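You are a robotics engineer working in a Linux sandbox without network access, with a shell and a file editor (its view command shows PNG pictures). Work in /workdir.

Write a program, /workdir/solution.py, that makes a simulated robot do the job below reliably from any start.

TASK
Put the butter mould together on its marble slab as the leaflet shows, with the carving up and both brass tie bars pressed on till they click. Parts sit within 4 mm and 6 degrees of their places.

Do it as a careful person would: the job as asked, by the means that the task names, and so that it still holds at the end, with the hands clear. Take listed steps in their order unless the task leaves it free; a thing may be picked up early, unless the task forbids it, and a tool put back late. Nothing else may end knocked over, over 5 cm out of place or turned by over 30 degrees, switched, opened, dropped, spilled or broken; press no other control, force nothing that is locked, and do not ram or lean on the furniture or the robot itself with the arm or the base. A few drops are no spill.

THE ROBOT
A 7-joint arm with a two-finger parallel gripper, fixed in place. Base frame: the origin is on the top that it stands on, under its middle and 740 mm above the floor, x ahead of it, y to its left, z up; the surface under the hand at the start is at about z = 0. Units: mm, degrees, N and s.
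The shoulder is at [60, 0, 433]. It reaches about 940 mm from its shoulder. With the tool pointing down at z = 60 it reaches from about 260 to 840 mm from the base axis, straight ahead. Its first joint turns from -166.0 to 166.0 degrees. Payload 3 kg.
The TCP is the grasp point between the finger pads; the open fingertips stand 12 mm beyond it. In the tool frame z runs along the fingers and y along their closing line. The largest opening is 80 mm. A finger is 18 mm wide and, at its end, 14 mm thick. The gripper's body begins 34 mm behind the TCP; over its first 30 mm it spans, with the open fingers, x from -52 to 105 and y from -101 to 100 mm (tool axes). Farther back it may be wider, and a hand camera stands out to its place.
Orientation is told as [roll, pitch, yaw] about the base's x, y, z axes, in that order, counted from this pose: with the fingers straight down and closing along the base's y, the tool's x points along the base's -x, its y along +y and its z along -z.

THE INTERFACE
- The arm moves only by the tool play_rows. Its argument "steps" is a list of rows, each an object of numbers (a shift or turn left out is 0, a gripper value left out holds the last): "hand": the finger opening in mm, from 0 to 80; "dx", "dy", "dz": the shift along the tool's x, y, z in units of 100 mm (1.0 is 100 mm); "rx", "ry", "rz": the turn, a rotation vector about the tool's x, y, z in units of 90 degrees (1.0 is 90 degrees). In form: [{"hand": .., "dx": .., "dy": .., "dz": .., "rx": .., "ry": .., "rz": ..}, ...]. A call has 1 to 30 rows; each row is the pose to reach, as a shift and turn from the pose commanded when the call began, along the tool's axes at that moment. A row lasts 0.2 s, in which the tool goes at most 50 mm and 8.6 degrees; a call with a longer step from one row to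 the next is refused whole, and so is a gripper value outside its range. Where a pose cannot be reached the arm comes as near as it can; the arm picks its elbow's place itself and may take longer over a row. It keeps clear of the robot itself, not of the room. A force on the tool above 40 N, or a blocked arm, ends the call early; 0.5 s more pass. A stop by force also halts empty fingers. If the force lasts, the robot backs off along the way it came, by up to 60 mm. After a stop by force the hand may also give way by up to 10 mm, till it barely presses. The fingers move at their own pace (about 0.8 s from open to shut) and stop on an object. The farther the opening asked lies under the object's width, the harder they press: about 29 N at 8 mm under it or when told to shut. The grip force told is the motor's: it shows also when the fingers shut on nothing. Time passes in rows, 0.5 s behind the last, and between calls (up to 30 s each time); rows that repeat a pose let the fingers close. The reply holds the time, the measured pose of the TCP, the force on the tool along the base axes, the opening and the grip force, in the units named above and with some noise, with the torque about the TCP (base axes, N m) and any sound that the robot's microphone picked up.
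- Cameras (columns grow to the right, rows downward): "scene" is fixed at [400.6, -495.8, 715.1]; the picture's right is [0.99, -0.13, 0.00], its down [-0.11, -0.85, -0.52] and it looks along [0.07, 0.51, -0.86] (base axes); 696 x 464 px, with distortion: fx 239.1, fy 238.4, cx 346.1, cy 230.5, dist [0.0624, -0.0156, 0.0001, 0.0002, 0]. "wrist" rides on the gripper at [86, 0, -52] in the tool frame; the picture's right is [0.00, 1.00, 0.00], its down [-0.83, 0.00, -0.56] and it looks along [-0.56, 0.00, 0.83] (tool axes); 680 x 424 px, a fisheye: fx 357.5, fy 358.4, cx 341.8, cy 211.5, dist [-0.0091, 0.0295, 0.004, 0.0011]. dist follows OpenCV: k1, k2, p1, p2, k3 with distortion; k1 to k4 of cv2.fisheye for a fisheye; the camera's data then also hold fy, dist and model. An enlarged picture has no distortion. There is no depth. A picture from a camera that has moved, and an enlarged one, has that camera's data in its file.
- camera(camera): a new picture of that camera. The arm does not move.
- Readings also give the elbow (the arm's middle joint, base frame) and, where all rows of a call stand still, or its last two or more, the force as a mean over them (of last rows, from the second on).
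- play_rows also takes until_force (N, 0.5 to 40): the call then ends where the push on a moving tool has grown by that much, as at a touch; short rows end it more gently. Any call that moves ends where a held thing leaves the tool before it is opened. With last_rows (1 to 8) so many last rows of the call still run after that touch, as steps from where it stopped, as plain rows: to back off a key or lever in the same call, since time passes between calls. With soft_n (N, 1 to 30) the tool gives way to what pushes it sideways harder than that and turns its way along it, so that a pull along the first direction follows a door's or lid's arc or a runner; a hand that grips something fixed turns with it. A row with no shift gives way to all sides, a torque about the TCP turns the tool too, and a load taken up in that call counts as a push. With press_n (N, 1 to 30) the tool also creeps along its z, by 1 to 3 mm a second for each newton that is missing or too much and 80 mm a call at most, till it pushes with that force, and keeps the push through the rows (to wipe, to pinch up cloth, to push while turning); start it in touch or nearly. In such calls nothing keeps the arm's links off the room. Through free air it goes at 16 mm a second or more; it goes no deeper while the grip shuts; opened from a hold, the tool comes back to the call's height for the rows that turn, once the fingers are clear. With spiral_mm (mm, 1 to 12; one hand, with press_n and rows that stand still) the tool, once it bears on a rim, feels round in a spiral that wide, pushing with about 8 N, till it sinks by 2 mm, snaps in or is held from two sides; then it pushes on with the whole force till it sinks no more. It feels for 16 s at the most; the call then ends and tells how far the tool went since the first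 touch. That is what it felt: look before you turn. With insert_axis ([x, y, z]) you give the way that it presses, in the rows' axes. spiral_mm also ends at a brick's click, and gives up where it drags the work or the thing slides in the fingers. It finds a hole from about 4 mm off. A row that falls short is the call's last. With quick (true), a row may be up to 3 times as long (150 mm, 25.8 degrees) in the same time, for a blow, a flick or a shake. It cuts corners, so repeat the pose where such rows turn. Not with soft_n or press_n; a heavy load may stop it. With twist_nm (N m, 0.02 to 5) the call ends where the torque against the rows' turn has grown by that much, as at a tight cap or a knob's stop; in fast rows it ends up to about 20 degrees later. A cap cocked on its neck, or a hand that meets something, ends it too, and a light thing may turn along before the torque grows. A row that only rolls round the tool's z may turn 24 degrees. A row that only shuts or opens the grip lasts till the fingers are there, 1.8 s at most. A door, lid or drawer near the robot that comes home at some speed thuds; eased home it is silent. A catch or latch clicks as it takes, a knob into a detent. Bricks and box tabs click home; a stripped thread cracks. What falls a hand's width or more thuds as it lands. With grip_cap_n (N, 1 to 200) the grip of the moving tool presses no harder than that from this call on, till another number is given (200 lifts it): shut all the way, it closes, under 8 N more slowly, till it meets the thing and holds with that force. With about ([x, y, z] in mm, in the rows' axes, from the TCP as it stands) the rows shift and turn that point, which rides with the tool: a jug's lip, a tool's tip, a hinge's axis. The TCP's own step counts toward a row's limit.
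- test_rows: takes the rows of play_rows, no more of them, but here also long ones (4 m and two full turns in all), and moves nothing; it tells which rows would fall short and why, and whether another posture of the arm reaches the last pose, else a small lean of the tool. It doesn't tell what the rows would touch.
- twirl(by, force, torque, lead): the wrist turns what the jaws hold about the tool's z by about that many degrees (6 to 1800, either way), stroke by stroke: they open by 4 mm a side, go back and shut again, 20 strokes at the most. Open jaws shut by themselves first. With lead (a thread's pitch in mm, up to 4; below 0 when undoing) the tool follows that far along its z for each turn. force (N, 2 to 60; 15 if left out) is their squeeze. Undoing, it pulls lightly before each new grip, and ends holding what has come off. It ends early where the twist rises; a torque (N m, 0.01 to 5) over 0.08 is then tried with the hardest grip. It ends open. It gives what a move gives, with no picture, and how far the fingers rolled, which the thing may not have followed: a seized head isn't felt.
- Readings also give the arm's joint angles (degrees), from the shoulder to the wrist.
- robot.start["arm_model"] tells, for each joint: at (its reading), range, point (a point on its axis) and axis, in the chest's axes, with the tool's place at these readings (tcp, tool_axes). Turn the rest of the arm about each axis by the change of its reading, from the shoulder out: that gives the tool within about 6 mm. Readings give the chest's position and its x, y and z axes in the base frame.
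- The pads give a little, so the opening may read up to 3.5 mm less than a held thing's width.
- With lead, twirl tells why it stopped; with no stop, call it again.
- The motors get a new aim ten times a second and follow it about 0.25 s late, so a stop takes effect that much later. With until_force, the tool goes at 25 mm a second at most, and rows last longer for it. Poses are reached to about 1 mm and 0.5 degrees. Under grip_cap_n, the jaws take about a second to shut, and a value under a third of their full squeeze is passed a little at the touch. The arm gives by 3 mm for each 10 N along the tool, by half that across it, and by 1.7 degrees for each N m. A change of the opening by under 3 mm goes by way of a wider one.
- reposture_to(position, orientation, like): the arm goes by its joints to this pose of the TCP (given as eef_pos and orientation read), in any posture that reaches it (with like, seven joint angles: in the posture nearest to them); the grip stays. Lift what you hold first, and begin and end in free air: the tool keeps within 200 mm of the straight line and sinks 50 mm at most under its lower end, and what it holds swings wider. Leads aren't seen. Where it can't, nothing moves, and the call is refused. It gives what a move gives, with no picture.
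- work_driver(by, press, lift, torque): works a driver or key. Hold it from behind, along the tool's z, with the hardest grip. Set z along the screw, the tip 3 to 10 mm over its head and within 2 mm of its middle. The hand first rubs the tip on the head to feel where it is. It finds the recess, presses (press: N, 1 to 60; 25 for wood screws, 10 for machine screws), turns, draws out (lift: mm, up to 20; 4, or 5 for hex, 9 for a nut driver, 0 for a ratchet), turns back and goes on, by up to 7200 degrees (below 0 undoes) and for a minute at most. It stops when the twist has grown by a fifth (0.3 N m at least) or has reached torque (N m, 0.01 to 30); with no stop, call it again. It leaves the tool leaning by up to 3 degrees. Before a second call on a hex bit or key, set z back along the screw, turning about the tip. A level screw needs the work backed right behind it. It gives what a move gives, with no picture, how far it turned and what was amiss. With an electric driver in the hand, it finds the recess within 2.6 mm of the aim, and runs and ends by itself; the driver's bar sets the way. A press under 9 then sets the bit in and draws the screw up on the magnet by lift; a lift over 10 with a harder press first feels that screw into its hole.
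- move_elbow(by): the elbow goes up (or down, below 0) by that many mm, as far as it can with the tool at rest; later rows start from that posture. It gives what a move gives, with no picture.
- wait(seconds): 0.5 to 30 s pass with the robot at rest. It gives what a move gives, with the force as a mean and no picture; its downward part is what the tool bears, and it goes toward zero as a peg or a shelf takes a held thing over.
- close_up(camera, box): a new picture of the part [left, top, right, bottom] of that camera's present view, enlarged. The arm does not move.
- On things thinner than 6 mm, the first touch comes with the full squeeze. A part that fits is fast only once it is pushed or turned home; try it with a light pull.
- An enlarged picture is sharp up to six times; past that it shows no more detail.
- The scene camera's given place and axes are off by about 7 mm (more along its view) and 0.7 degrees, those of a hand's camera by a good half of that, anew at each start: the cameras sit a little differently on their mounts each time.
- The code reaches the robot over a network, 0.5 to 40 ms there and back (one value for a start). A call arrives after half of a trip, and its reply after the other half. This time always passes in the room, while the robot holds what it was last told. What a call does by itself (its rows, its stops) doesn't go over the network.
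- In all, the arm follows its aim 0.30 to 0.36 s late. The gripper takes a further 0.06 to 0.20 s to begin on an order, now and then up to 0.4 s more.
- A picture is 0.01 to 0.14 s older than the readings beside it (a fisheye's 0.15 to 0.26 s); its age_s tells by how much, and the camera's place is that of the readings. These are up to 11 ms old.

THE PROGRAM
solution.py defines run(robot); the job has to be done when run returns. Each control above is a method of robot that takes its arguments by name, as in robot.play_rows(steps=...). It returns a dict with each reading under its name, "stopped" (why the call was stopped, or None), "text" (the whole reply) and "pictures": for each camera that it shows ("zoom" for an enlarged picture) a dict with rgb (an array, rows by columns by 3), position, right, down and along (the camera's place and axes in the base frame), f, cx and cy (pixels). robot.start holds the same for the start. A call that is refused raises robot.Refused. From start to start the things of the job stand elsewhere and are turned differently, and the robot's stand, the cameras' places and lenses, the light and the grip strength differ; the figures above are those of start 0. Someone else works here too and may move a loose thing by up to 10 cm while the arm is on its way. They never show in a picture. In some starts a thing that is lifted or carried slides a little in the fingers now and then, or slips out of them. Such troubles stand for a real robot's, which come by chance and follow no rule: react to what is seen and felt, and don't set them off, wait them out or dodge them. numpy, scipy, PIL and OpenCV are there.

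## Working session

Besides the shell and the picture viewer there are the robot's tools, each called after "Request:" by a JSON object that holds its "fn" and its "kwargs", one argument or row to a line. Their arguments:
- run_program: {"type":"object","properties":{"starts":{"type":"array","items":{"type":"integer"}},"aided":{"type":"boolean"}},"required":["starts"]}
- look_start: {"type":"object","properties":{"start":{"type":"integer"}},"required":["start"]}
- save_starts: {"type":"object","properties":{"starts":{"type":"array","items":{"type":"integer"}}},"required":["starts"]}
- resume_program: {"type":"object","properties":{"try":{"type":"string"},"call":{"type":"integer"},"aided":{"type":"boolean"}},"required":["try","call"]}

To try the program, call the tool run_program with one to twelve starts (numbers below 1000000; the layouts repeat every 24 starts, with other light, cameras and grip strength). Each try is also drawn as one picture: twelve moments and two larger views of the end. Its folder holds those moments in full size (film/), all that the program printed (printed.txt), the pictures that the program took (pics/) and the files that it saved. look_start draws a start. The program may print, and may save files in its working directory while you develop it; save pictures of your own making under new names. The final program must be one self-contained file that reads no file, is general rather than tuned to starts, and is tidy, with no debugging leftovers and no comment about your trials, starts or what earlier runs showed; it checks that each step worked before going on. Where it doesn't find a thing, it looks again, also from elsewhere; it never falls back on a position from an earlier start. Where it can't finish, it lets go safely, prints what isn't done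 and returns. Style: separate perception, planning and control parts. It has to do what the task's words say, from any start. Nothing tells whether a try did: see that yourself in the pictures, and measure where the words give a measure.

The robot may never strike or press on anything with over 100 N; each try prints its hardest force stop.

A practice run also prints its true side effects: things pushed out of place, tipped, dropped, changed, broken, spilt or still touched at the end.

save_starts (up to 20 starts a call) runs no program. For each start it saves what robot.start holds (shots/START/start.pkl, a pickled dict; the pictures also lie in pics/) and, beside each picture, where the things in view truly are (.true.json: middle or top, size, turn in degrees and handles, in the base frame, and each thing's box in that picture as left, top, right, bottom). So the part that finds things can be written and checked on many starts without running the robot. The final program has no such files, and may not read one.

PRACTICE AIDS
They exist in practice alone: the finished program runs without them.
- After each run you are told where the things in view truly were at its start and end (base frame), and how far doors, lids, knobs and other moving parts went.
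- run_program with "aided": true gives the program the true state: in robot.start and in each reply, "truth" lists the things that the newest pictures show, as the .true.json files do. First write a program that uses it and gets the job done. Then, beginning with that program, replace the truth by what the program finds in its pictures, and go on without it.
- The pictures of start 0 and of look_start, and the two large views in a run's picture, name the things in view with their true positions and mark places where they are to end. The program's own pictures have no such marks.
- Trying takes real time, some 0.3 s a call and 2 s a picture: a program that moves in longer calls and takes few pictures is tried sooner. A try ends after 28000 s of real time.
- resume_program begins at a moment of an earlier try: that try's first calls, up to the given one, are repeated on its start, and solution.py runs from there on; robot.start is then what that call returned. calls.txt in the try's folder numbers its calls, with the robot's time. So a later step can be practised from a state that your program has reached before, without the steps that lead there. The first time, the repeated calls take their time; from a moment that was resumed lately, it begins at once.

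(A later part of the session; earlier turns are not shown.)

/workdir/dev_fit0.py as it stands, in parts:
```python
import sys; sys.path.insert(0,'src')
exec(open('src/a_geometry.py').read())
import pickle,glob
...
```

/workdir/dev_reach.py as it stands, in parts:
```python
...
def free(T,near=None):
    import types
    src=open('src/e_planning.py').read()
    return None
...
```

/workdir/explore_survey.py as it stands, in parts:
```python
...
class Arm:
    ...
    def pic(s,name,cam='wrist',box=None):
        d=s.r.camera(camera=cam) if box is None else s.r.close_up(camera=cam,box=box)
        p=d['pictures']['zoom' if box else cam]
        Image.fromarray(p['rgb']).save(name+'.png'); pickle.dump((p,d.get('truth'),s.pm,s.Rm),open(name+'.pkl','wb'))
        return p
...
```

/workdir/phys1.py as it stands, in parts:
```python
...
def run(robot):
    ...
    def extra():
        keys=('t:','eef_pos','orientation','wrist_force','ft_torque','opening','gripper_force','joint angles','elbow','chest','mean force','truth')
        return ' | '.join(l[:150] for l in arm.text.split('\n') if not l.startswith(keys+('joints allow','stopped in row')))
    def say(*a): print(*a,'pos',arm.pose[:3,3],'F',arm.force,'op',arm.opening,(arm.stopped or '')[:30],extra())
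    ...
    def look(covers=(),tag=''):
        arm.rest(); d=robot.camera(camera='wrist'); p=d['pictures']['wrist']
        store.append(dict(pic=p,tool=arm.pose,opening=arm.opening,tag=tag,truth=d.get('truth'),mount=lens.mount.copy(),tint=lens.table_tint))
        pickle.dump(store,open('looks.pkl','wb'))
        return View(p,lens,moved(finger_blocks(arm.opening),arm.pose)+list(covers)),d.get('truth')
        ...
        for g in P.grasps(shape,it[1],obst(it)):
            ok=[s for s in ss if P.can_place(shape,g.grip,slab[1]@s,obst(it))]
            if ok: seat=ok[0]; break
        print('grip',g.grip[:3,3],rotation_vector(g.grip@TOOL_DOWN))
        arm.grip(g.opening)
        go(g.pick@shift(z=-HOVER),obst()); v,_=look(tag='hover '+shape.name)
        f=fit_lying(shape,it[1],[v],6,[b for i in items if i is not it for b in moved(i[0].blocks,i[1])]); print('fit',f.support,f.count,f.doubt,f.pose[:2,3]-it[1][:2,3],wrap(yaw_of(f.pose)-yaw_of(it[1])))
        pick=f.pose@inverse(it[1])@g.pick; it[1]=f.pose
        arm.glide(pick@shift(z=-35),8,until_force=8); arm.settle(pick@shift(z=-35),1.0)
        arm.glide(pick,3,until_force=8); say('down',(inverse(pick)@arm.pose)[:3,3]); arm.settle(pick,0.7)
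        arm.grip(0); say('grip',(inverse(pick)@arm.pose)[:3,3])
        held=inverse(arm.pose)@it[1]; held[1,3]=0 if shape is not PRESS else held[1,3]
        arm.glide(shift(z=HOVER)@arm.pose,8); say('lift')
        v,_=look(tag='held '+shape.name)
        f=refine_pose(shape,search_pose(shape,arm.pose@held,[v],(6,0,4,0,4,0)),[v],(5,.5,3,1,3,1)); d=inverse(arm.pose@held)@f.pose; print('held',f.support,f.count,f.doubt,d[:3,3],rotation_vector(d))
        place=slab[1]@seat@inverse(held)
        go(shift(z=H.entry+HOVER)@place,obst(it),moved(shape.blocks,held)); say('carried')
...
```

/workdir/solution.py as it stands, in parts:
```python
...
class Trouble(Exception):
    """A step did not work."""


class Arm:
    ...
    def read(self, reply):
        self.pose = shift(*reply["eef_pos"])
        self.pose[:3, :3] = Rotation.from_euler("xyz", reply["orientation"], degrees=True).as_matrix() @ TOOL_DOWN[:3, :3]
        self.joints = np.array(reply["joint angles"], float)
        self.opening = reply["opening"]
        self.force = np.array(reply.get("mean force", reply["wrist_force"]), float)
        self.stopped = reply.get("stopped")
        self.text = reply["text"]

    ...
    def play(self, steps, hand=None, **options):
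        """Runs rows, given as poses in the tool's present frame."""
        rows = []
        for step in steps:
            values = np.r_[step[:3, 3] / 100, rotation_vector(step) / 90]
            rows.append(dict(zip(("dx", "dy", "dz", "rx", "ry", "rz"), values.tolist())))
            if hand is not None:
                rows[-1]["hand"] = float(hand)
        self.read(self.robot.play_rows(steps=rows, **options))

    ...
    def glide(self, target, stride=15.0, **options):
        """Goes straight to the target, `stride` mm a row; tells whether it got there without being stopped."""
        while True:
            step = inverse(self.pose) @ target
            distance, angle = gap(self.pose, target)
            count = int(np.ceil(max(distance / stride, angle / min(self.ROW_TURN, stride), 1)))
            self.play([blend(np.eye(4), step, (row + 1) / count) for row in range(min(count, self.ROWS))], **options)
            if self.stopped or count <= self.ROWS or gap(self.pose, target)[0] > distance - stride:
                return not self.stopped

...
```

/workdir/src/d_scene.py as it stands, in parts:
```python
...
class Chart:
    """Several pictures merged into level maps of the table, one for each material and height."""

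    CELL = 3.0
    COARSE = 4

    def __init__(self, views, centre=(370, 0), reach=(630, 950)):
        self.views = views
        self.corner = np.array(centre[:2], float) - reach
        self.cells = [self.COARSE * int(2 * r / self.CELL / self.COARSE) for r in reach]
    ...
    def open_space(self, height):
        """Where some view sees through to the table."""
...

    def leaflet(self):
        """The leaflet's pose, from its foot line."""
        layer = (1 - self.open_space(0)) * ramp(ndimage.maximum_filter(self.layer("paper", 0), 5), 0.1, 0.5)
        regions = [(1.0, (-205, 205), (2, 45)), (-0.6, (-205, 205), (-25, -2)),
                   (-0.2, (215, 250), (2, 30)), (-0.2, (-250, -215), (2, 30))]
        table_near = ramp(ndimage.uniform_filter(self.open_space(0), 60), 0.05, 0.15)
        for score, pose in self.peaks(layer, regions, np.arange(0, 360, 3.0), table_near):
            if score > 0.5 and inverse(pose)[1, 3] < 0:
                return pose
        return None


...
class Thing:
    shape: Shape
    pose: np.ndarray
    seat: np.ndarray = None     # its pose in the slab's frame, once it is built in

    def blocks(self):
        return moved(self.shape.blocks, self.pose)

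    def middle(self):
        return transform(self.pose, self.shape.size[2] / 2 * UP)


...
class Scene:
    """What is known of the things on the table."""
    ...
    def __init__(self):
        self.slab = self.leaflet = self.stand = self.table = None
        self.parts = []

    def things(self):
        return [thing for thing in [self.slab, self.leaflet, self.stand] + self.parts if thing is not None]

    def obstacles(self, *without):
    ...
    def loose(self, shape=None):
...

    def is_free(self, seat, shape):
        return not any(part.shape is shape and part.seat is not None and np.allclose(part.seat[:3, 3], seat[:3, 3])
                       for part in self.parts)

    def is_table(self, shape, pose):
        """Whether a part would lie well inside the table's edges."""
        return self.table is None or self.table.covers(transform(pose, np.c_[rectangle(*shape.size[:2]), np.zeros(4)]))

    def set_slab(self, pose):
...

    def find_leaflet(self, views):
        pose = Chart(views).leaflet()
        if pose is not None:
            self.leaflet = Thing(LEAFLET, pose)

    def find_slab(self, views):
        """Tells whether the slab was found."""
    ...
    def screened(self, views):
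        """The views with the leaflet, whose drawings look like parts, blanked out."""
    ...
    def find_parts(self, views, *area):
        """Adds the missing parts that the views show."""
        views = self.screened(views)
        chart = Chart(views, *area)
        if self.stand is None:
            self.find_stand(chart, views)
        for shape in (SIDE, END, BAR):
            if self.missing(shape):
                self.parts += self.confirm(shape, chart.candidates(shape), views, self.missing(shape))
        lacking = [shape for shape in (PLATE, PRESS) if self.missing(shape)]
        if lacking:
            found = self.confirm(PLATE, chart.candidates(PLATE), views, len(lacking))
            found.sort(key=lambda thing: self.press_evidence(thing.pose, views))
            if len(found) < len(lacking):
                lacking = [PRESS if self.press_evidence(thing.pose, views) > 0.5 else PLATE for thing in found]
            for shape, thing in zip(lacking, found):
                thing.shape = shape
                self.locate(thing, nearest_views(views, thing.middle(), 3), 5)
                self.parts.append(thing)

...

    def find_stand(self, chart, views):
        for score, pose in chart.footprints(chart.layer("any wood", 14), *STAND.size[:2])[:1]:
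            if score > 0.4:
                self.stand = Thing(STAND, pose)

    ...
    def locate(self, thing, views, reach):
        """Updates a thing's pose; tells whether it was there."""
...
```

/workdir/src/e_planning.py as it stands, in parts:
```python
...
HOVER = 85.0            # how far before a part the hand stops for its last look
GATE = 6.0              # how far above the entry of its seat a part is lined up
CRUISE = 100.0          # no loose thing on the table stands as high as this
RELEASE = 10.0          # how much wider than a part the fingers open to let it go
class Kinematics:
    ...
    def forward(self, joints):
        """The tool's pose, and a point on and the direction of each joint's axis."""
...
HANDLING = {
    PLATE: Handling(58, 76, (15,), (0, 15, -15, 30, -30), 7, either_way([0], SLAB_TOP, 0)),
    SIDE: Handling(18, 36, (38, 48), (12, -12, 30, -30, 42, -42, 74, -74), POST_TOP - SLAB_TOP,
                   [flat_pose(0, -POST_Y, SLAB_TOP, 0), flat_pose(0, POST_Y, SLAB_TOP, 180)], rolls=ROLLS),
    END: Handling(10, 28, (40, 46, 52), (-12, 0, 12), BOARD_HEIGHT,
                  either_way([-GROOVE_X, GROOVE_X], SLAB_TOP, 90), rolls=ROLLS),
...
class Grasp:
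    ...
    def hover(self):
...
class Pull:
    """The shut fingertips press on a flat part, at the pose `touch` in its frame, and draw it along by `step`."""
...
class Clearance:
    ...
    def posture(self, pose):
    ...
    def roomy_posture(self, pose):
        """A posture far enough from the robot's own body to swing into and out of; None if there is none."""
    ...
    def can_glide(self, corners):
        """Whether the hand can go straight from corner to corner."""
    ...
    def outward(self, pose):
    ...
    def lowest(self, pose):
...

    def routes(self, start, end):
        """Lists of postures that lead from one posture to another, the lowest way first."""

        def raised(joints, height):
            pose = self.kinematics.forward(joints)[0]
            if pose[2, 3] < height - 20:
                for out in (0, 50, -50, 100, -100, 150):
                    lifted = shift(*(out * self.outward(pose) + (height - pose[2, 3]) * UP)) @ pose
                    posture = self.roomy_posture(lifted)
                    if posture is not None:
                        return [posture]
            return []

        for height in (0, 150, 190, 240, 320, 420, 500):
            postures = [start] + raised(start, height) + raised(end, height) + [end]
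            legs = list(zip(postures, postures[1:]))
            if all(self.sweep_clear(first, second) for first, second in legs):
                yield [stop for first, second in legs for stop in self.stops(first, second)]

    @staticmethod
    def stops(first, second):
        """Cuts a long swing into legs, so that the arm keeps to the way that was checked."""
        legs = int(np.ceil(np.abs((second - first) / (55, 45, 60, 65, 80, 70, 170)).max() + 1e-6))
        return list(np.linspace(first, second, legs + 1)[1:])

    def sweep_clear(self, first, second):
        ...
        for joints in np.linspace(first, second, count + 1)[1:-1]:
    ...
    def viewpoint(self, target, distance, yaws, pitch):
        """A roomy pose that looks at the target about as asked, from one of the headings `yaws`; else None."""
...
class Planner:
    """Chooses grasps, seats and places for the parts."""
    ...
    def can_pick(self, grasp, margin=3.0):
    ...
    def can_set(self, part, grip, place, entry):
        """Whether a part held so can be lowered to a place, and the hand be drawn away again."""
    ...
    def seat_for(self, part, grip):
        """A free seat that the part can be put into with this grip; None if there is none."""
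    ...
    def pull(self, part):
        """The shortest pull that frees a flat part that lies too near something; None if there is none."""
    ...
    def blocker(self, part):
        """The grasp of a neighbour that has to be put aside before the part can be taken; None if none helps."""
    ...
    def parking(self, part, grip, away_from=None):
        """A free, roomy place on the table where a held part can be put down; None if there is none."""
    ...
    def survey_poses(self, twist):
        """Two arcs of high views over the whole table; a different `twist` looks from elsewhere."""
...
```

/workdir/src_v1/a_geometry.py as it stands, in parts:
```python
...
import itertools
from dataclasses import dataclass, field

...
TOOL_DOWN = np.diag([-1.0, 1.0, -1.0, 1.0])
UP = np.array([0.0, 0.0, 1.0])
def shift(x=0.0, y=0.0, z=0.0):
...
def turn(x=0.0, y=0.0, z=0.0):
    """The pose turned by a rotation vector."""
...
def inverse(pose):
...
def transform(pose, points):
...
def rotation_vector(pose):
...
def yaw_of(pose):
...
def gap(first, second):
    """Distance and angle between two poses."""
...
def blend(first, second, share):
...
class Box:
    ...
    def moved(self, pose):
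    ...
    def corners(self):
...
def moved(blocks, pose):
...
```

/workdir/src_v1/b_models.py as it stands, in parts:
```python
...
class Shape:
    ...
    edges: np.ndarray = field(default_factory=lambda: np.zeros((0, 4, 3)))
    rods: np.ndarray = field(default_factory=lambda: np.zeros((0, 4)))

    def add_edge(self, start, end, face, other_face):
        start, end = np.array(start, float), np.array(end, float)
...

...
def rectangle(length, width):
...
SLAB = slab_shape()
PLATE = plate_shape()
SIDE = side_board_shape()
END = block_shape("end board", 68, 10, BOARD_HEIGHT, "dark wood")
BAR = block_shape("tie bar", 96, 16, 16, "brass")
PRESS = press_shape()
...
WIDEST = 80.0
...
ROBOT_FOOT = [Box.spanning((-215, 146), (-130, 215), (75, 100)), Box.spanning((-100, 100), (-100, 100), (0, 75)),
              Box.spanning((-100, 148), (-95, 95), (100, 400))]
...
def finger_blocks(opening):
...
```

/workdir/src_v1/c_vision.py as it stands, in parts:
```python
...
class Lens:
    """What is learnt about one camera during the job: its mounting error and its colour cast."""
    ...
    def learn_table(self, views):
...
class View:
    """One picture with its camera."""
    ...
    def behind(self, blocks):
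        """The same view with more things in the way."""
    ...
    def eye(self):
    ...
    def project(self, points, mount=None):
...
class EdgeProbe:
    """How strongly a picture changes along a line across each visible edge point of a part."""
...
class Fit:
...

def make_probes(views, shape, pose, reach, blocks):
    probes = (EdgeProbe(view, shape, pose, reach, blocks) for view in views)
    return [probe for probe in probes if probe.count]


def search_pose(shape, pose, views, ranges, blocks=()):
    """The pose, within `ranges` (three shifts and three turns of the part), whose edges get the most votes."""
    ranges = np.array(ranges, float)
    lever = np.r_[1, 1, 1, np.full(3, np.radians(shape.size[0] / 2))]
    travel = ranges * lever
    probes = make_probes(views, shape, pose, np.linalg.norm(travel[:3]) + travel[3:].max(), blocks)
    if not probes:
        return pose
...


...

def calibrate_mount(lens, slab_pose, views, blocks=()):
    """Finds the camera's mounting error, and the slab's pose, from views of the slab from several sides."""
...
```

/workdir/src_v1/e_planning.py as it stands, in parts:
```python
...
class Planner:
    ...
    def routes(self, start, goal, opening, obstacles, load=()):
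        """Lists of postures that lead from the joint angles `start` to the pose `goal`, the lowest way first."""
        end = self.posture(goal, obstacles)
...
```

```bash
cd /workdir; python - <<'EOF'
s=open('src/e_planning.py').read()
old=s[s.index('    def routes(self'):s.index('    @staticmethod\n    def stops')]
new='''    def climb(self, joints, height, radius):
        """Postures along a straight way up to a height, and as near to a radius as the arm has room for."""
        pose = self.kinematics.forward(joints)[0]
        inward = max(np.linalg.norm((pose[:3, 3] - self.kinematics.shoulder)[:2]) - radius, 0)
        for out in (0, 40, 80, 120, 160):
            step = (out - inward) * self.outward(pose) + max(height - pose[2, 3], 0) * UP
            shares = np.linspace(0, 1, int(np.ceil(np.linalg.norm(step) / 130 - 0.1)) + 1)[1:]
            postures = [self.roomy_posture(shift(*share * step) @ pose) for share in shares]
            if all(posture is not None for posture in postures):
                return postures
        return []

    def routes(self, start, end):
        """Lists of postures that lead from one posture to another, the lowest way first."""
        for height, radius in itertools.product((0, 150, 200, 260, 340, 420, 500), (900, 600, 450, 330)):
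            postures = [start] + self.climb(start, height, radius) + self.climb(end, height, radius)[::-1] + [end]
            legs = list(zip(postures, postures[1:]))
            if all(self.sweep_clear(first, second) for first, second in legs):
                yield [stop for first, second in legs for stop in self.stops(first, second)]

'''
s=s.replace(old,new)
open('src/e_planning.py','w').write(s)

# composite shapes in the edge matcher
s=open('src/b_models.py').read()
s=s.replace('''    rods: np.ndarray = field(default_factory=lambda: np.zeros((0, 4)))
''','''    rods: np.ndarray = field(default_factory=lambda: np.zeros((0, 4)))
    members: list = field(default_factory=list)     # other shapes that are fixed to it, each with its pose
''')
open('src/b_models.py','w').write(s)
s=open('src/c_vision.py').read()
old=s[s.index('def make_probes'):s.index('def search_pose')]
new='''def make_probes(views, shape, pose, reach, blocks):
    members, probes = [(shape, np.eye(4))] + shape.members, []
    for index, (member, seat) in enumerate(members):
        others = [block for other, place in members[:index] + members[index + 1:]
                  for block in moved(other.blocks, pose @ place)]
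        for view in views:
            probes.append(EdgeProbe(view, member, pose @ seat, reach, list(blocks) + others))
            probes[-1].points = transform(seat, probes[-1].points)
    return [probe for probe in probes if probe.count]


'''
s=s.replace(old,new)
open('src/c_vision.py','w').write(s)

s=open('src/a_geometry.py').read()
s=s.replace("from dataclasses import dataclass, field","from dataclasses import dataclass, field, replace")
open('src/a_geometry.py','w').write(s)

s=open('src/d_scene.py').read()
s=s.replace('''    def leaflet(self):
        """The leaflet's''','''    def table(self):
        """A map of the table's top, without a strip along its edges."""
        gaps = ndimage.distance_transform_edt(self.open_space(0) < 0.5) * self.CELL
        return ndimage.distance_transform_edt(ndimage.binary_fill_holes(gaps < 30)) * self.CELL > 60

    def cells_at(self, points):
        """The rows and the columns of some points."""
        places = np.clip(np.rint((points[:, :2] - self.corner) / self.CELL), 0, np.array(self.cells) - 1).astype(int)
        return places[:, 1], places[:, 0]

    def leaflet(self):
        """The leaflet's''')
s=s.replace('''        return self.table is None or self.table.covers(transform(pose, np.c_[rectangle(*shape.size[:2]), np.zeros(4)]))
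''','''        return self.table is None or self.table[self.chart.cells_at(transform(pose, shape.blocks[0].corners()))].all()
''')
s=s.replace("self.slab = self.leaflet = self.stand = self.table = None","self.slab = self.leaflet = self.stand = self.chart = self.table = None")
s=s.replace('''    def find_leaflet(self, views):
        pose = Chart(views).leaflet()
''','''    def find_room(self, views):
        """Finds the table's top and the leaflet in views of the whole table."""
        self.chart = Chart(views)
        self.table = self.chart.table()
        pose = self.chart.leaflet()
''')
s+='''
    def mould(self, *without):
        """The slab and the parts that are built in, as one shape."""
        built = [part for part in self.parts if part.seat is not None and part not in without]
        return replace(SLAB, members=[(part.shape, part.seat) for part in built])

    def locate_mould(self, views, *without):
        """Updates the slab's pose, as these views see it; tells whether it was there."""
        mould, pose = self.mould(*without), self.slab.pose
        blocks = [block for part in self.loose() + list(without) for block in part.blocks()]
        pose = shift(z=-pose[2, 3]) @ pose
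        fits = [refine_pose(mould, search_pose(mould, pose, views, ranges, blocks), views, (5, 5, 1.5, 0, 0, 2), blocks)
                for ranges in ((3, 3, 2, 0, 0, 1), (10, 10, 0, 0, 0, 4))]
        fit = max(fits, key=lambda fit: fit.support)
        there = fit.support > self.SUPPORT and fit.doubt < 1.5
        if there:
            self.set_slab(fit.pose)
        return there

    def locate_held(self, part, tool, views):
        """Updates the pose of a part that is between the fingers; tells whether it was seen there."""
        held = inverse(tool) @ part.pose
        knob = part.shape is PRESS
        freedom = (2, 2, 2, 3, 3, 4) if knob else (2, 0.3, 1.5, 0.5, 1.5, 1.5)
        near = refine_pose(part.shape, part.pose, views, freedom)
        fits = [near]
        if near.support < 0.75:
            for swing in (0, -10, 10, -20, 20):
                start = tool @ turn(y=swing) @ held
                start = search_pose(part.shape, start, views, (6, 6 * knob, 8, 0, 6, 6 * knob))
                fits.append(refine_pose(part.shape, start, views, freedom))
        fit = max(fits, key=lambda fit: fit.support + 0.08 * (fit is near))
        if fit.support > self.SUPPORT:
            part.pose = fit.pose
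        return fit.support > self.SUPPORT

    def seating(self, part, views):
        """How a part that was let go at its seat lies: the fit of its pose."""
        blocks, home = self.obstacles(part), self.slab.pose @ part.seat
        freedom = (1.5, 1.5, 3, 1, 3, 1.5)
        near = refine_pose(part.shape, home, views, freedom, blocks)
        raised = search_pose(part.shape, shift(z=6) @ home, views, (2, 2, 7, 0, 5, 0), blocks)
        raised = refine_pose(part.shape, raised, views, freedom, blocks)
        return raised if raised.support > near.support + 0.08 else near
'''
open('src/d_scene.py','w').write(s)
EOF
cat > src/f_control.py <<'EOF'


# ======================================================================================
# Control
# ======================================================================================


class Trouble(Exception):
    """A step did not work."""


class Arm:
    """The robot's own controls, in terms of poses."""

    ROW_TURN = 7.0
    ROWS = 30

    def __init__(self, robot):
        self.robot = robot
        self.clicks = 0
        self.read(robot.start)

    def read(self, reply):
        self.pose = shift(*reply["eef_pos"])
        self.pose[:3, :3] = Rotation.from_euler("xyz", reply["orientation"], degrees=True).as_matrix()
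        self.pose = self.pose @ TOOL_DOWN
        self.joints = np.array(reply["joint angles"], float)
        self.opening = reply["opening"]
        self.force = np.array(reply["wrist_force"], float)
        self.stopped = reply.get("stopped")
        self.text = reply["text"]
        sounds = " ".join(line for line in reply["text"].splitlines() if line.startswith("heard"))
        self.clicks += sounds.count("snap") + sounds.count("click")

    def rest(self, seconds=0.5):
        self.read(self.robot.wait(seconds=seconds))

    def picture(self):
        self.rest()
        return self.robot.camera(camera="wrist")["pictures"]["wrist"]

    def enlarged(self, box):
        return self.robot.close_up(camera="wrist", box=box)["pictures"]["zoom"]

    def play(self, steps, hand=None, **options):
        """Runs rows, given as poses in the tool's present frame."""
        rows = []
        for step in steps:
            values = np.r_[step[:3, 3] / 100, rotation_vector(step) / 90]
            rows.append(dict(zip(("dx", "dy", "dz", "rx", "ry", "rz"), values.tolist())))
            if hand is not None:
                rows[-1]["hand"] = float(hand)
        self.read(self.robot.play_rows(steps=rows, **options))

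    def grip(self, opening):
        self.play([np.eye(4)] * 4, min(opening, WIDEST))

    def glide(self, target, stride=15.0, **options):
        """Goes straight to the target, `stride` mm a row; tells whether it got there without being stopped."""
        while True:
            step = inverse(self.pose) @ target
            distance, angle = gap(self.pose, target)
            count = int(np.ceil(max(distance / stride, angle / min(self.ROW_TURN, stride), 1)))
            self.play([blend(np.eye(4), step, (row + 1) / count) for row in range(min(count, self.ROWS))], **options)
            if self.stopped or count <= self.ROWS or gap(self.pose, target)[0] > distance - stride:
                return not self.stopped and gap(self.pose, target)[0] < 6

    def settle(self, target, tolerance, **options):
        """Takes out the error that joint friction leaves after a move; tells whether nothing stopped it."""
        for _ in range(6):
            distance, angle = gap(self.pose, target)
            if distance < tolerance and angle < 0.7 * tolerance:
                break
            if not self.glide(blend(self.pose, target, 0.7), 4, **options):
                return False
        return True

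    def swing(self, pose, joints):
        """Goes by the joints; tells whether the robot agreed to."""
        orientation = Rotation.from_matrix((pose @ TOOL_DOWN)[:3, :3]).as_euler("xyz", degrees=True)
        try:
            self.read(self.robot.reposture_to(position=pose[:3, 3].tolist(), orientation=orientation.tolist(),
                                              like=joints.tolist()))
        except self.robot.Refused:
            return False
        return True

    def vertical(self):
        """The way down, in the tool's frame."""
        return -self.pose[2, :3]


class Hand:
    """Moves about, looks, and takes and puts parts; it knows what it holds."""

    def __init__(self, robot, scene, planner):
        self.arm = Arm(robot)
        self.scene = scene
        self.planner = planner
        self.lens = Lens()
        self.held = None        # the part between the fingers
        self.grip = None        # the tool's pose in that part's frame

    def load(self):
        return moved(self.held.shape.blocks, inverse(self.grip)) if self.held else []

    def clearance(self):
        return self.planner.clearance(self.arm.opening, self.held, load=self.load())

    def check_hold(self):
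        """Keeps the held part's pose up to date, and notices when it is gone."""
        if self.held:
            self.held.pose = self.arm.pose @ inverse(self.grip)
            if self.arm.opening < 0.5 * HANDLING[self.held.shape].width:
                part, self.held = self.held, None
                self.scene.forget(part)
                raise Trouble(f"the {part.shape.name} slipped out of the fingers")

    def move(self, target, stride=15.0, **options):
        arrived = self.arm.glide(target, stride, **options)
        self.check_hold()
        if not arrived:
            raise Trouble("the hand was held up on its way")

    def settle(self, target, tolerance):
        arrived = self.arm.settle(target, tolerance, until_force=8)
        self.check_hold()
        if not arrived:
            raise Trouble("the hand met something")

    def rise(self, height):
        self.move(shift(z=height) @ self.arm.pose, 8)

    def travel(self, goal):
        """Goes to a pose by a way that keeps clear of the known things."""
        clearance = self.clearance()
        way_in = clearance.way_out(goal)
        if way_in is None:
            raise Trouble("there is no way to the next pose")
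        distance, angle = gap(self.arm.pose, goal)
        if distance < 60 and angle < 25 and clearance.can_glide([self.arm.pose, goal]):
            way_in = [goal, goal]
        else:
            self.swing_to(way_in[-1], clearance)
        for corner in way_in[-2::-1]:
            if gap(self.arm.pose, corner)[0] > 2 or gap(self.arm.pose, corner)[1] > 1:
                self.move(corner, 10, **({"until_force": 12} if clearance.lowest(corner) < CRUISE - 5 else {}))

    def swing_to(self, pose, clearance):
        """Gets out into the open and goes by the joints to a roomy pose."""
        kinematics, end = self.planner.kinematics, clearance.posture(pose)
        for attempt in range(4):
            spread = shift(*attempt * 40 * (clearance.outward(self.arm.pose) + UP)) @ self.arm.pose
            way_out = clearance.way_out(self.arm.pose) or [self.arm.pose, shift(z=50) @ self.arm.pose]
            if attempt and clearance.can_glide([self.arm.pose, spread]):
                way_out = [self.arm.pose, spread]
            for corner in way_out[1:]:
                if gap(self.arm.pose, corner)[0] > 2:
                    self.arm.glide(corner, 15)
                    self.check_hold()
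            route = next(clearance.routes(self.arm.joints, end), None)
            for joints in route or ():
                agreed = self.arm.swing(kinematics.forward(joints)[0] if joints is not route[-1] else pose, joints)
                self.check_hold()
                if agreed and self.arm.stopped:
                    raise Trouble("the arm was held up on its way")
                if not agreed:
                    break
                if joints is route[-1]:
                    return
        raise Trouble("the arm finds no way")

    def look(self):
        picture = self.arm.picture()
        self.check_hold()
        return View(picture, self.lens, moved(finger_blocks(self.arm.opening), self.arm.pose) + ROBOT_FOOT)

    def look_closely(self, view, points):
        """An enlargement of the part of the present view that shows the points."""
        pixels = view.project(points)
        low = np.maximum(pixels.min(axis=0) - 12, 0)
        high = np.minimum(pixels.max(axis=0) + 12, (view.width, view.height))
        return View(self.arm.enlarged([int(value) for value in (*low, *high)]), self.lens, view.covers)

    def look_at(self, target, distance, swerve=0.0, pitch=10.0):
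        """A view of a point from about this distance, or None; the heading is counted from the way outward."""
        bearing = self.planner.kinematics.bearing(target)
        pose = self.clearance().viewpoint(target, distance, [bearing + swerve], pitch)
        if pose is None:
            return None
        self.travel(pose)
        view = self.look()
        return view.behind(moved(self.load(), self.arm.pose))

    def take(self, grasp):
        """From its hover pose, grasps a part and lifts it."""
        part, pick = grasp.part, grasp.pick()
        self.move(pick @ shift(z=-0.6 * HOVER), 5, until_force=8)
        self.settle(pick @ shift(z=-0.6 * HOVER), 1.2)
        self.move(pick, 3, until_force=6)
        self.settle(pick, 0.8)
        self.arm.grip(0)
        if abs(self.arm.opening - HANDLING[part.shape].width) > 4:
            self.arm.grip(grasp.opening)
            self.move(grasp.hover(), 8)
            raise Trouble(f"the fingers missed the {part.shape.name}")
        slip = inverse(pick) @ self.arm.pose
        self.held, self.grip = part, grasp.grip @ shift(slip[0, 3], 0, slip[2, 3])
        self.move(shift(z=25) @ self.arm.pose, 4)
        self.move(shift(z=HOVER) @ pick, 10)

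    def let_go(self):
        part, self.held = self.held, None
        self.arm.grip(HANDLING[part.shape].width + RELEASE)

    def lower(self, target, depth, stride, force):
        """Goes straight down till the hand is `depth` under the target, or meets something; tells the height left."""
        start = (self.arm.pose - target)[2, 3]
        for height in np.linspace(start, -depth, int(np.ceil(abs(start + depth) / (12 * stride))) + 1)[1:]:
            aim = blend(shift(z=target[2, 3] - self.arm.pose[2, 3]) @ self.arm.pose, target, 0.6)
            self.arm.glide(shift(z=height) @ aim, stride, until_force=force)
            self.check_hold()
            if self.arm.stopped:
                break
        return (self.arm.pose - target)[2, 3]

    def feel_in(self):
        """Feels for the opening under the held part."""
        self.arm.play([np.eye(4)] * 3, press_n=5, spiral_mm=3.5, insert_axis=self.arm.vertical().tolist())
        self.check_hold()

    def put_down(self, place):
        """Sets the held part on the table."""
        part, target = self.held, place @ self.grip
        self.travel(shift(z=HOVER) @ target)
        self.move(shift(z=12) @ target, 5, until_force=6)
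        self.lower(target, 6, 1.2, 5)
        part.pose = place
        self.let_go()
        self.rise(HOVER)

    def draw(self, pull):
        """From above it, presses on a part and draws it along the table."""
        touch = pull.part.pose @ pull.touch
        self.move(shift(z=10) @ touch, 4, until_force=6)
        self.lower(touch, 6, 1.0, 4)
        down, step = self.arm.vertical(), self.arm.pose[:3, :3].T @ pull.step[:3, 3]
        count = min(Arm.ROWS - 2, int(np.linalg.norm(step) / 3) + 1)
        self.arm.play([shift(*3 * down)] * 2 + [shift(*3 * down + step * (row + 1) / count) for row in range(count)])
        pull.part.pose = pull.step @ pull.part.pose
        self.rise(40)

    def press_on(self, touch, force):
        """Presses down with the shut fingertips, from above the pose `touch`."""
        self.arm.grip(0)
        self.travel(shift(z=25) @ touch)
        self.lower(touch, 20, 1.2, force)
        self.rise(25)
EOF
cat > src/g_job.py <<'EOF'


# ======================================================================================
# The job
# ======================================================================================

ORDER = (PLATE, SIDE, SIDE, END, END, BAR, BAR, PRESS)


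class Job:
    MOVES = 16          # moves that may be spent on one part

    def __init__(self, robot):
        self.scene = Scene()
        self.planner = Planner(Kinematics(robot.start), self.scene)
        self.hand = Hand(robot, self.scene, self.planner)
        self.arm = self.hand.arm
        self.surveys = 0

    # ---- finding things

    def survey(self):
        """Views of the whole table, from other places each time."""
        poses = list(self.planner.survey_poses((0, 9, -9, 18, -18)[self.surveys % 5]))
        self.surveys += 1
        if gap(self.arm.pose, poses[0])[0] > gap(self.arm.pose, poses[3])[0]:
            poses = poses[3::-1] + poses[:3:-1]
        views = []
        for pose in poses:
            if self.hand.clearance().way_out(pose):
                self.hand.travel(pose)
                views.append(self.hand.look().behind(moved(self.hand.load(), self.arm.pose)))
        return views

    def views_round(self, target, distance, swerves=(-70, 0, 70)):
        views = (self.hand.look_at(target, distance, swerve) for swerve in swerves)
        return [view for view in views if view is not None]

    def explore(self):
        """Finds the things, and learns the camera's errors on the slab."""
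        self.hand.move(shift(z=400 - self.arm.pose[2, 3]) @ self.arm.pose, 40)
        for _ in range(3):
            views = self.survey()
            self.hand.lens.learn_table(views)
            self.scene.find_room(views)
            if self.scene.find_slab(views) and self.calibrate():
                self.scene.find_stand(views)
                if self.scene.stand:
                    views += self.views_round(self.scene.stand.middle() + 20 * UP, 300, (-60, 60))
                self.scene.find_parts(views)
                return
        raise Trouble("the slab was not found")

    def calibrate(self):
        slab, views = self.scene.slab, []
        for distance, swerve, pitch in ((330, -90, 15), (400, 0, 30), (230, 0, 10), (330, 90, 15)):
            view = self.hand.look_at(slab.middle(), distance, swerve, pitch)
            if view is not None:
                views.append(self.hand.look_closely(view, np.concatenate([block.corners() for block in slab.blocks()])))
        mount = self.hand.lens.mount
        fit = calibrate_mount(self.hand.lens, slab.pose, views)
        if fit.support < Scene.SUPPORT:
            self.hand.lens.mount = mount
            return False
        self.scene.set_slab(fit.pose)
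        return True

    def search(self, shape):
        """Looks for a missing part: first round the place where it was last known, then everywhere."""
        place = self.scene.lost.pop(shape, None)
        if place is not None:
            self.scene.find_parts(self.views_round(place, 340), place, (240, 240))
        if not self.scene.loose(shape):
            self.scene.find_parts(self.survey())
        if not self.scene.loose(shape):
            raise Trouble(f"no {shape.name} was found")

    def find_mould(self):
        """Looks for the slab when it is not where it was."""
        views = self.views_round(self.scene.slab.middle(), 380)
        if not (self.scene.find_slab(views) or self.scene.find_slab(self.survey())):
            raise Trouble("the slab was not found again")

    def sight(self, part, pose):
        """Goes to a pose near a part and looks; tells whether the part was as expected."""
        self.hand.travel(pose)
        before = part.pose
        if not self.scene.locate(part, [self.hand.look()], 8):
            self.scene.forget(part)
            raise Trouble(f"the {part.shape.name} is no longer at its place")
        distance, angle = gap(before, part.pose)
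        return distance < 15 and angle < 12

    # ---- taking a part

    def take(self, grasp):
        """Tells whether the part is now in the hand."""
        self.arm.grip(grasp.opening)
        if self.sight(grasp.part, grasp.hover()) and self.planner.can_pick(grasp, margin=0.5):
            self.hand.take(grasp)
        return self.hand.held is not None

    def put_aside(self, away_from=None):
        place = self.planner.parking(self.hand.held, self.hand.grip, away_from)
        if place is None:
            raise Trouble(f"there is no room to put the {self.hand.held.shape.name} down")
        self.hand.put_down(place)

    def fetch(self, shape):
        """Makes one move toward holding a part of this shape."""
        if not self.scene.loose(shape):
            self.search(shape)
        parts = self.scene.loose(shape)
        grasps = list(filter(None, map(self.planner.grasp_for_seat, parts)))
        move = min(grasps, key=lambda grasp: grasp.awkwardness, default=None)
        move = move or next(filter(None, map(self.planner.way_to_take, parts)), None)
        if isinstance(move, Grasp):
            self.take(move)
        elif isinstance(move, Pull):
            self.arm.grip(0)
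            if self.sight(move.part, shift(z=HOVER) @ move.part.pose @ move.touch):
                self.hand.draw(move)
                self.scene.forget(move.part)
        else:
            for part in parts:
                grasp = self.planner.blocker(part)
                if grasp is not None:
                    if self.take(grasp):
                        self.put_aside(part.pose[:3, 3])
                    return
            self.scene.forget(parts[0])
            raise Trouble(f"the {shape.name} cannot be reached")

    # ---- building a part in

    def measure(self):
        """Finds the held part and the mould in one picture; tells whether the mould was there."""
        hand, view = self.hand, self.hand.look()
        if self.scene.locate_held(hand.held, self.arm.pose, [view]):
            hand.grip = inverse(hand.held.pose) @ self.arm.pose
        return self.scene.locate_mould([view])

    def line_up(self, seat):
        """Brings the held part just over the entry of its seat; tells whether its grip still allows that."""
        hand, entry = self.hand, HANDLING[self.hand.held.shape].entry
        for height in (35, GATE, GATE, GATE):
            target = shift(z=entry + height) @ self.scene.slab.pose @ seat @ hand.grip
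            if height > GATE and not hand.clearance().way_out(target):
                target = hand.clearance().way_out(shift(z=GATE - height) @ target)[-1]
            hand.travel(target)
            if height == GATE:
                hand.settle(target, 0.5)
            if not self.measure():
                self.find_mould()
                return False
            if not self.planner.can_set(hand.held, hand.grip, self.scene.slab.pose @ seat, entry):
                return False
            distance, angle = gap(hand.held.pose, shift(z=entry + GATE) @ self.scene.slab.pose @ seat)
            if distance < 1.5 and angle < 1.0:
                break
        hand.settle(shift(z=entry + GATE) @ self.scene.slab.pose @ seat @ hand.grip, 0.4)
        return True

    def insert(self, seat):
        """Lowers the held part from the gate into its seat."""
        hand, shape = self.hand, self.hand.held.shape
        entry, target = HANDLING[shape].entry, self.scene.slab.pose @ seat @ hand.grip
        gate = self.arm.pose
        clicks = self.arm.clicks
        height = hand.lower(shift(z=entry) @ target, 4, 0.9, 4) + entry
        if self.arm.stopped and height > entry - 3:
            hand.feel_in()
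        height = hand.lower(target, 4, 1.5, 8)
        if height > 5:
            hand.feel_in()
            height = hand.lower(target, 4, 1.5, 8)
        if height > 6:
            hand.move(gate, 4)
            raise Trouble(f"the {shape.name} did not go in")
        if shape is BAR and self.arm.clicks == clicks:
            self.arm.glide(shift(z=-10) @ target, 1.0, until_force=25)
        part = hand.held
        hand.let_go()
        part.seat, part.fast = seat, self.arm.clicks > clicks
        self.scene.set_slab(self.scene.slab.pose)
        hand.rise(max(entry + GATE, 30))

    def check(self, part):
        """Looks at a part that was built in, and presses it home if need be."""
        for _ in range(4):
            way = self.hand.clearance().way_out(self.arm.pose)
            if way:
                self.hand.travel(way[-1])
            view = self.hand.look()
            self.scene.locate_mould([view], part)
            fit = self.scene.seating(part, [view])
            return

    def install(self, shape):
        """Builds one part of this shape in; tells whether that worked."""
        hand = self.hand
        for _ in range(self.MOVES):
            try:
                if hand.held is None:
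                    self.fetch(shape)
                    continue
                part = hand.held
                seat = self.planner.seat_for(part, hand.grip) if part.shape is shape else None
                if seat is None:
                    self.put_aside()
                elif self.line_up(seat):
                    self.insert(seat)
                    self.check(part)
                    return True
            except Trouble as trouble:
                print(f"{shape.name}: {trouble}")
        return False

    def run(self):
        self.explore()
        for shape in ORDER:
            if not self.install(shape):
                print(f"Not done: the {shape.name} and what follows it")
                break
        self.hand.look_at(self.scene.slab.middle(), 300)


def run(robot):
    Job(robot).run()
EOF
python - <<'EOF'
s=open('/workdir/src/d_scene.py').read()
s=s.replace('''        self.parts = []

    def things''','''        self.parts = []
        self.lost = {}          # for each kind of missing part, the place where one was last known

    def things''')
s=s.replace('''    def is_free(self''','''    def forget(self, part):
        self.parts.remove(part)
        self.lost[part.shape] = part.middle() * (1, 1, 0) + 10 * UP

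    def is_free(self''')
s=s.replace('''        if self.stand is None:
            self.find_stand(chart, views)
''','')
s=s.replace('''    def find_stand(self, chart, views):
''','''    def find_stand(self, views):
        chart = Chart(self.screened(views))
''')
s=s.replace('''    seat: np.ndarray = None     # its pose in the slab's frame, once it is built in
''','''    seat: np.ndarray = None     # its pose in the slab's frame, once it is built in
    fast: bool = False          # whether it has clicked home
''')
open('/workdir/src/d_scene.py','w').write(s)
EOF
cat > dbg.py <<'EOF'


# ---- DEV ONLY
import pickle, time, traceback
np.set_printoptions(precision=1,suppress=True,linewidth=200)
_LOG=[]; _ST={'n':0,'truth':None,'t':0}
class _R:
    def __init__(s,r): s._r=r; s.start=r.start; s.Refused=r.Refused
    def __getattr__(s,name):
        f=getattr(s._r,name)
        def g(**k):
            _ST['n']+=1
            try: d=f(**k)
            except s.Refused as e: print('   #%d REFUSED %s %s'%(_ST['n'],name,str(e)[:120])); raise
            if d.get('truth'): _ST['truth']=d['truth']
            _ST['t']=d.get('t',_ST['t'])
            keys=('t:','eef_pos','orientation','wrist_force','ft_torque','opening','gripper_force','joint angles','elbow','chest','mean force','truth','joints allow','stops so far')
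            x=' | '.join(l[:170] for l in d['text'].split('\n') if l and not l.startswith(keys))
            if x and name not in('camera','close_up'):
                x=x.replace("the force on the tool changed by as much as was asked; the commanded pose now lies on the row's line","F")
                print('   #%d %s pos %s op %s: %s'%(_ST['n'],name,d.get('eef_pos'),d.get('opening'),x[:330]))
            return d
        return g
def _fmt(a):
    if isinstance(a,Thing): return a.shape.name
    if isinstance(a,Shape): return a.name
    if isinstance(a,Grasp): return 'G(%s at %s grip %s %s roll %.0f)'%(a.part.shape.name,a.part.pose[:2,3],a.grip[:3,3],rotation_vector(a.grip@TOOL_DOWN),gap(a.grip,a.closing)[1])
    if isinstance(a,Pull): return 'Pull(%s at %s by %s)'%(a.part.shape.name,a.part.pose[:2,3],a.step[:2,3])
    if isinstance(a,np.ndarray) and a.shape==(4,4): return 'P(%s %.0f)'%(a[:3,3],yaw_of(a))
    if isinstance(a,Fit): return 'Fit(%s %.2f n%d d%.1f)'%(_fmt(a.pose),a.support,a.count,a.doubt)
    if isinstance(a,float): return '%.1f'%a
    if isinstance(a,list): return '[%d]'%len(a)
    return str(a)[:60]
def _trace(cls,name,post=None,pre=True):
    if not hasattr(cls,name): return
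    f=getattr(cls,name)
    def g(self,*a,**k):
        if pre: print('#%d t%.0f %s(%s)'%(_ST['n'],_ST['t'],name,', '.join(map(_fmt,a))))
        before=post(self,a,None,None) if post else None
        r=f(self,*a,**k)
        if post: post(self,a,r,before if before is not None else 0)
        return r
    setattr(cls,name,g)
def _d(A,B):
    d=inverse(A)@B; return np.r_[d[:3,3],rotation_vector(d)]
_last=[None]
_rp=refine_pose
def refine_pose(*a,**k):
    r=_rp(*a,**k); _last.append(r); del _last[:-12]; return r
def _sup(pose):
    f=[x for x in _last if x is not None and x.pose is pose]
    return 'sup %.2f n%d d%.1f'%(f[-1].support,f[-1].count,f[-1].doubt) if f else 'nofit '+' '.join('%.2f/%.1f'%(x.support,x.doubt) for x in _last[-2:] if x)
def _p_part(self,a,r,b):
    if b is None: return a[0].pose.copy()
    print('     %s -> %s %s %s'%(a[0].shape.name,r,_d(b,a[0].pose),_sup(a[0].pose)))
def _p_mould(self,a,r,b):
    if b is None: return self.slab.pose.copy()
    print('     mould -> %s %s z%.1f %s'%(r,_d(b,self.slab.pose)[[0,1,5]],self.slab.pose[2,3],_sup(self.slab.pose)))
def _p_seat(self,a,r,b):
    if b is not None: print('     seating %s %s'%(_d(self.slab.pose@a[0].seat,r.pose),_sup(r.pose)))
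def _p_low(self,a,r,b):
    if b is not None: print('     lower -> %.1f %s F%s'%(r,_d(a[0],self.arm.pose)[:2],self.arm.force))
def _p_scene(self,a,r,b):
    if b is not None: print('     scene:',', '.join('%s %s %.0f'%(t.shape.name,t.pose[:3,3].round(),yaw_of(t.pose)) for t in self.scene.things() if t.seat is None),'mount',self.hand.lens.mount)
for _n in ('survey','calibrate','find_mould','take','put_aside','line_up','insert','check','install','recover','finish'): _trace(Job,_n)
for _n in ('explore','search'): _trace(Job,_n,_p_scene)
for _n in ('draw','put_down','press_on','feel_in'): _trace(Hand,_n)
_trace(Hand,'lower',_p_low,False)
_trace(Scene,'locate',_p_part,False); _trace(Scene,'locate_held',_p_part,False); _trace(Scene,'locate_mould',_p_mould,False); _trace(Scene,'seating',_p_seat,False)
_look=Hand.look
def _look2(self):
    v=_look(self)
    _LOG.append(dict(n=_ST['n'],tool=self.arm.pose,opening=self.arm.opening,mount=self.lens.mount.copy(),table=self.lens.table.copy(),truth=_ST['truth'],
        things=[(t.shape.name,t.pose.copy(),t.seat,t is self.held) for t in self.scene.things()],grip=self.grip,by=[f.name for f in traceback.extract_stack()[-5:-1]]))
    return v
Hand.look=_look2
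_run=run
def run(robot):
    t0=time.process_time()
    try: _run(_R(robot))
    finally:
        pickle.dump(_LOG,open('looks.pkl','wb')); print('END calls',_ST['n'],'t',_ST['t'],'cpu %.0f'%(time.process_time()-t0))
EOF
cat src/*.py dbg.py > solution.py; python -c "import solution"; python dev_plan.py 1
```

```text
1  17s [pull 165 lean 10 at [41.  6.]]carv(o0 h16 p-10 r0) ok ok ok end (o-12 h52 p0 r0) ok tie (o-24 h15 p0 r0) ok
```

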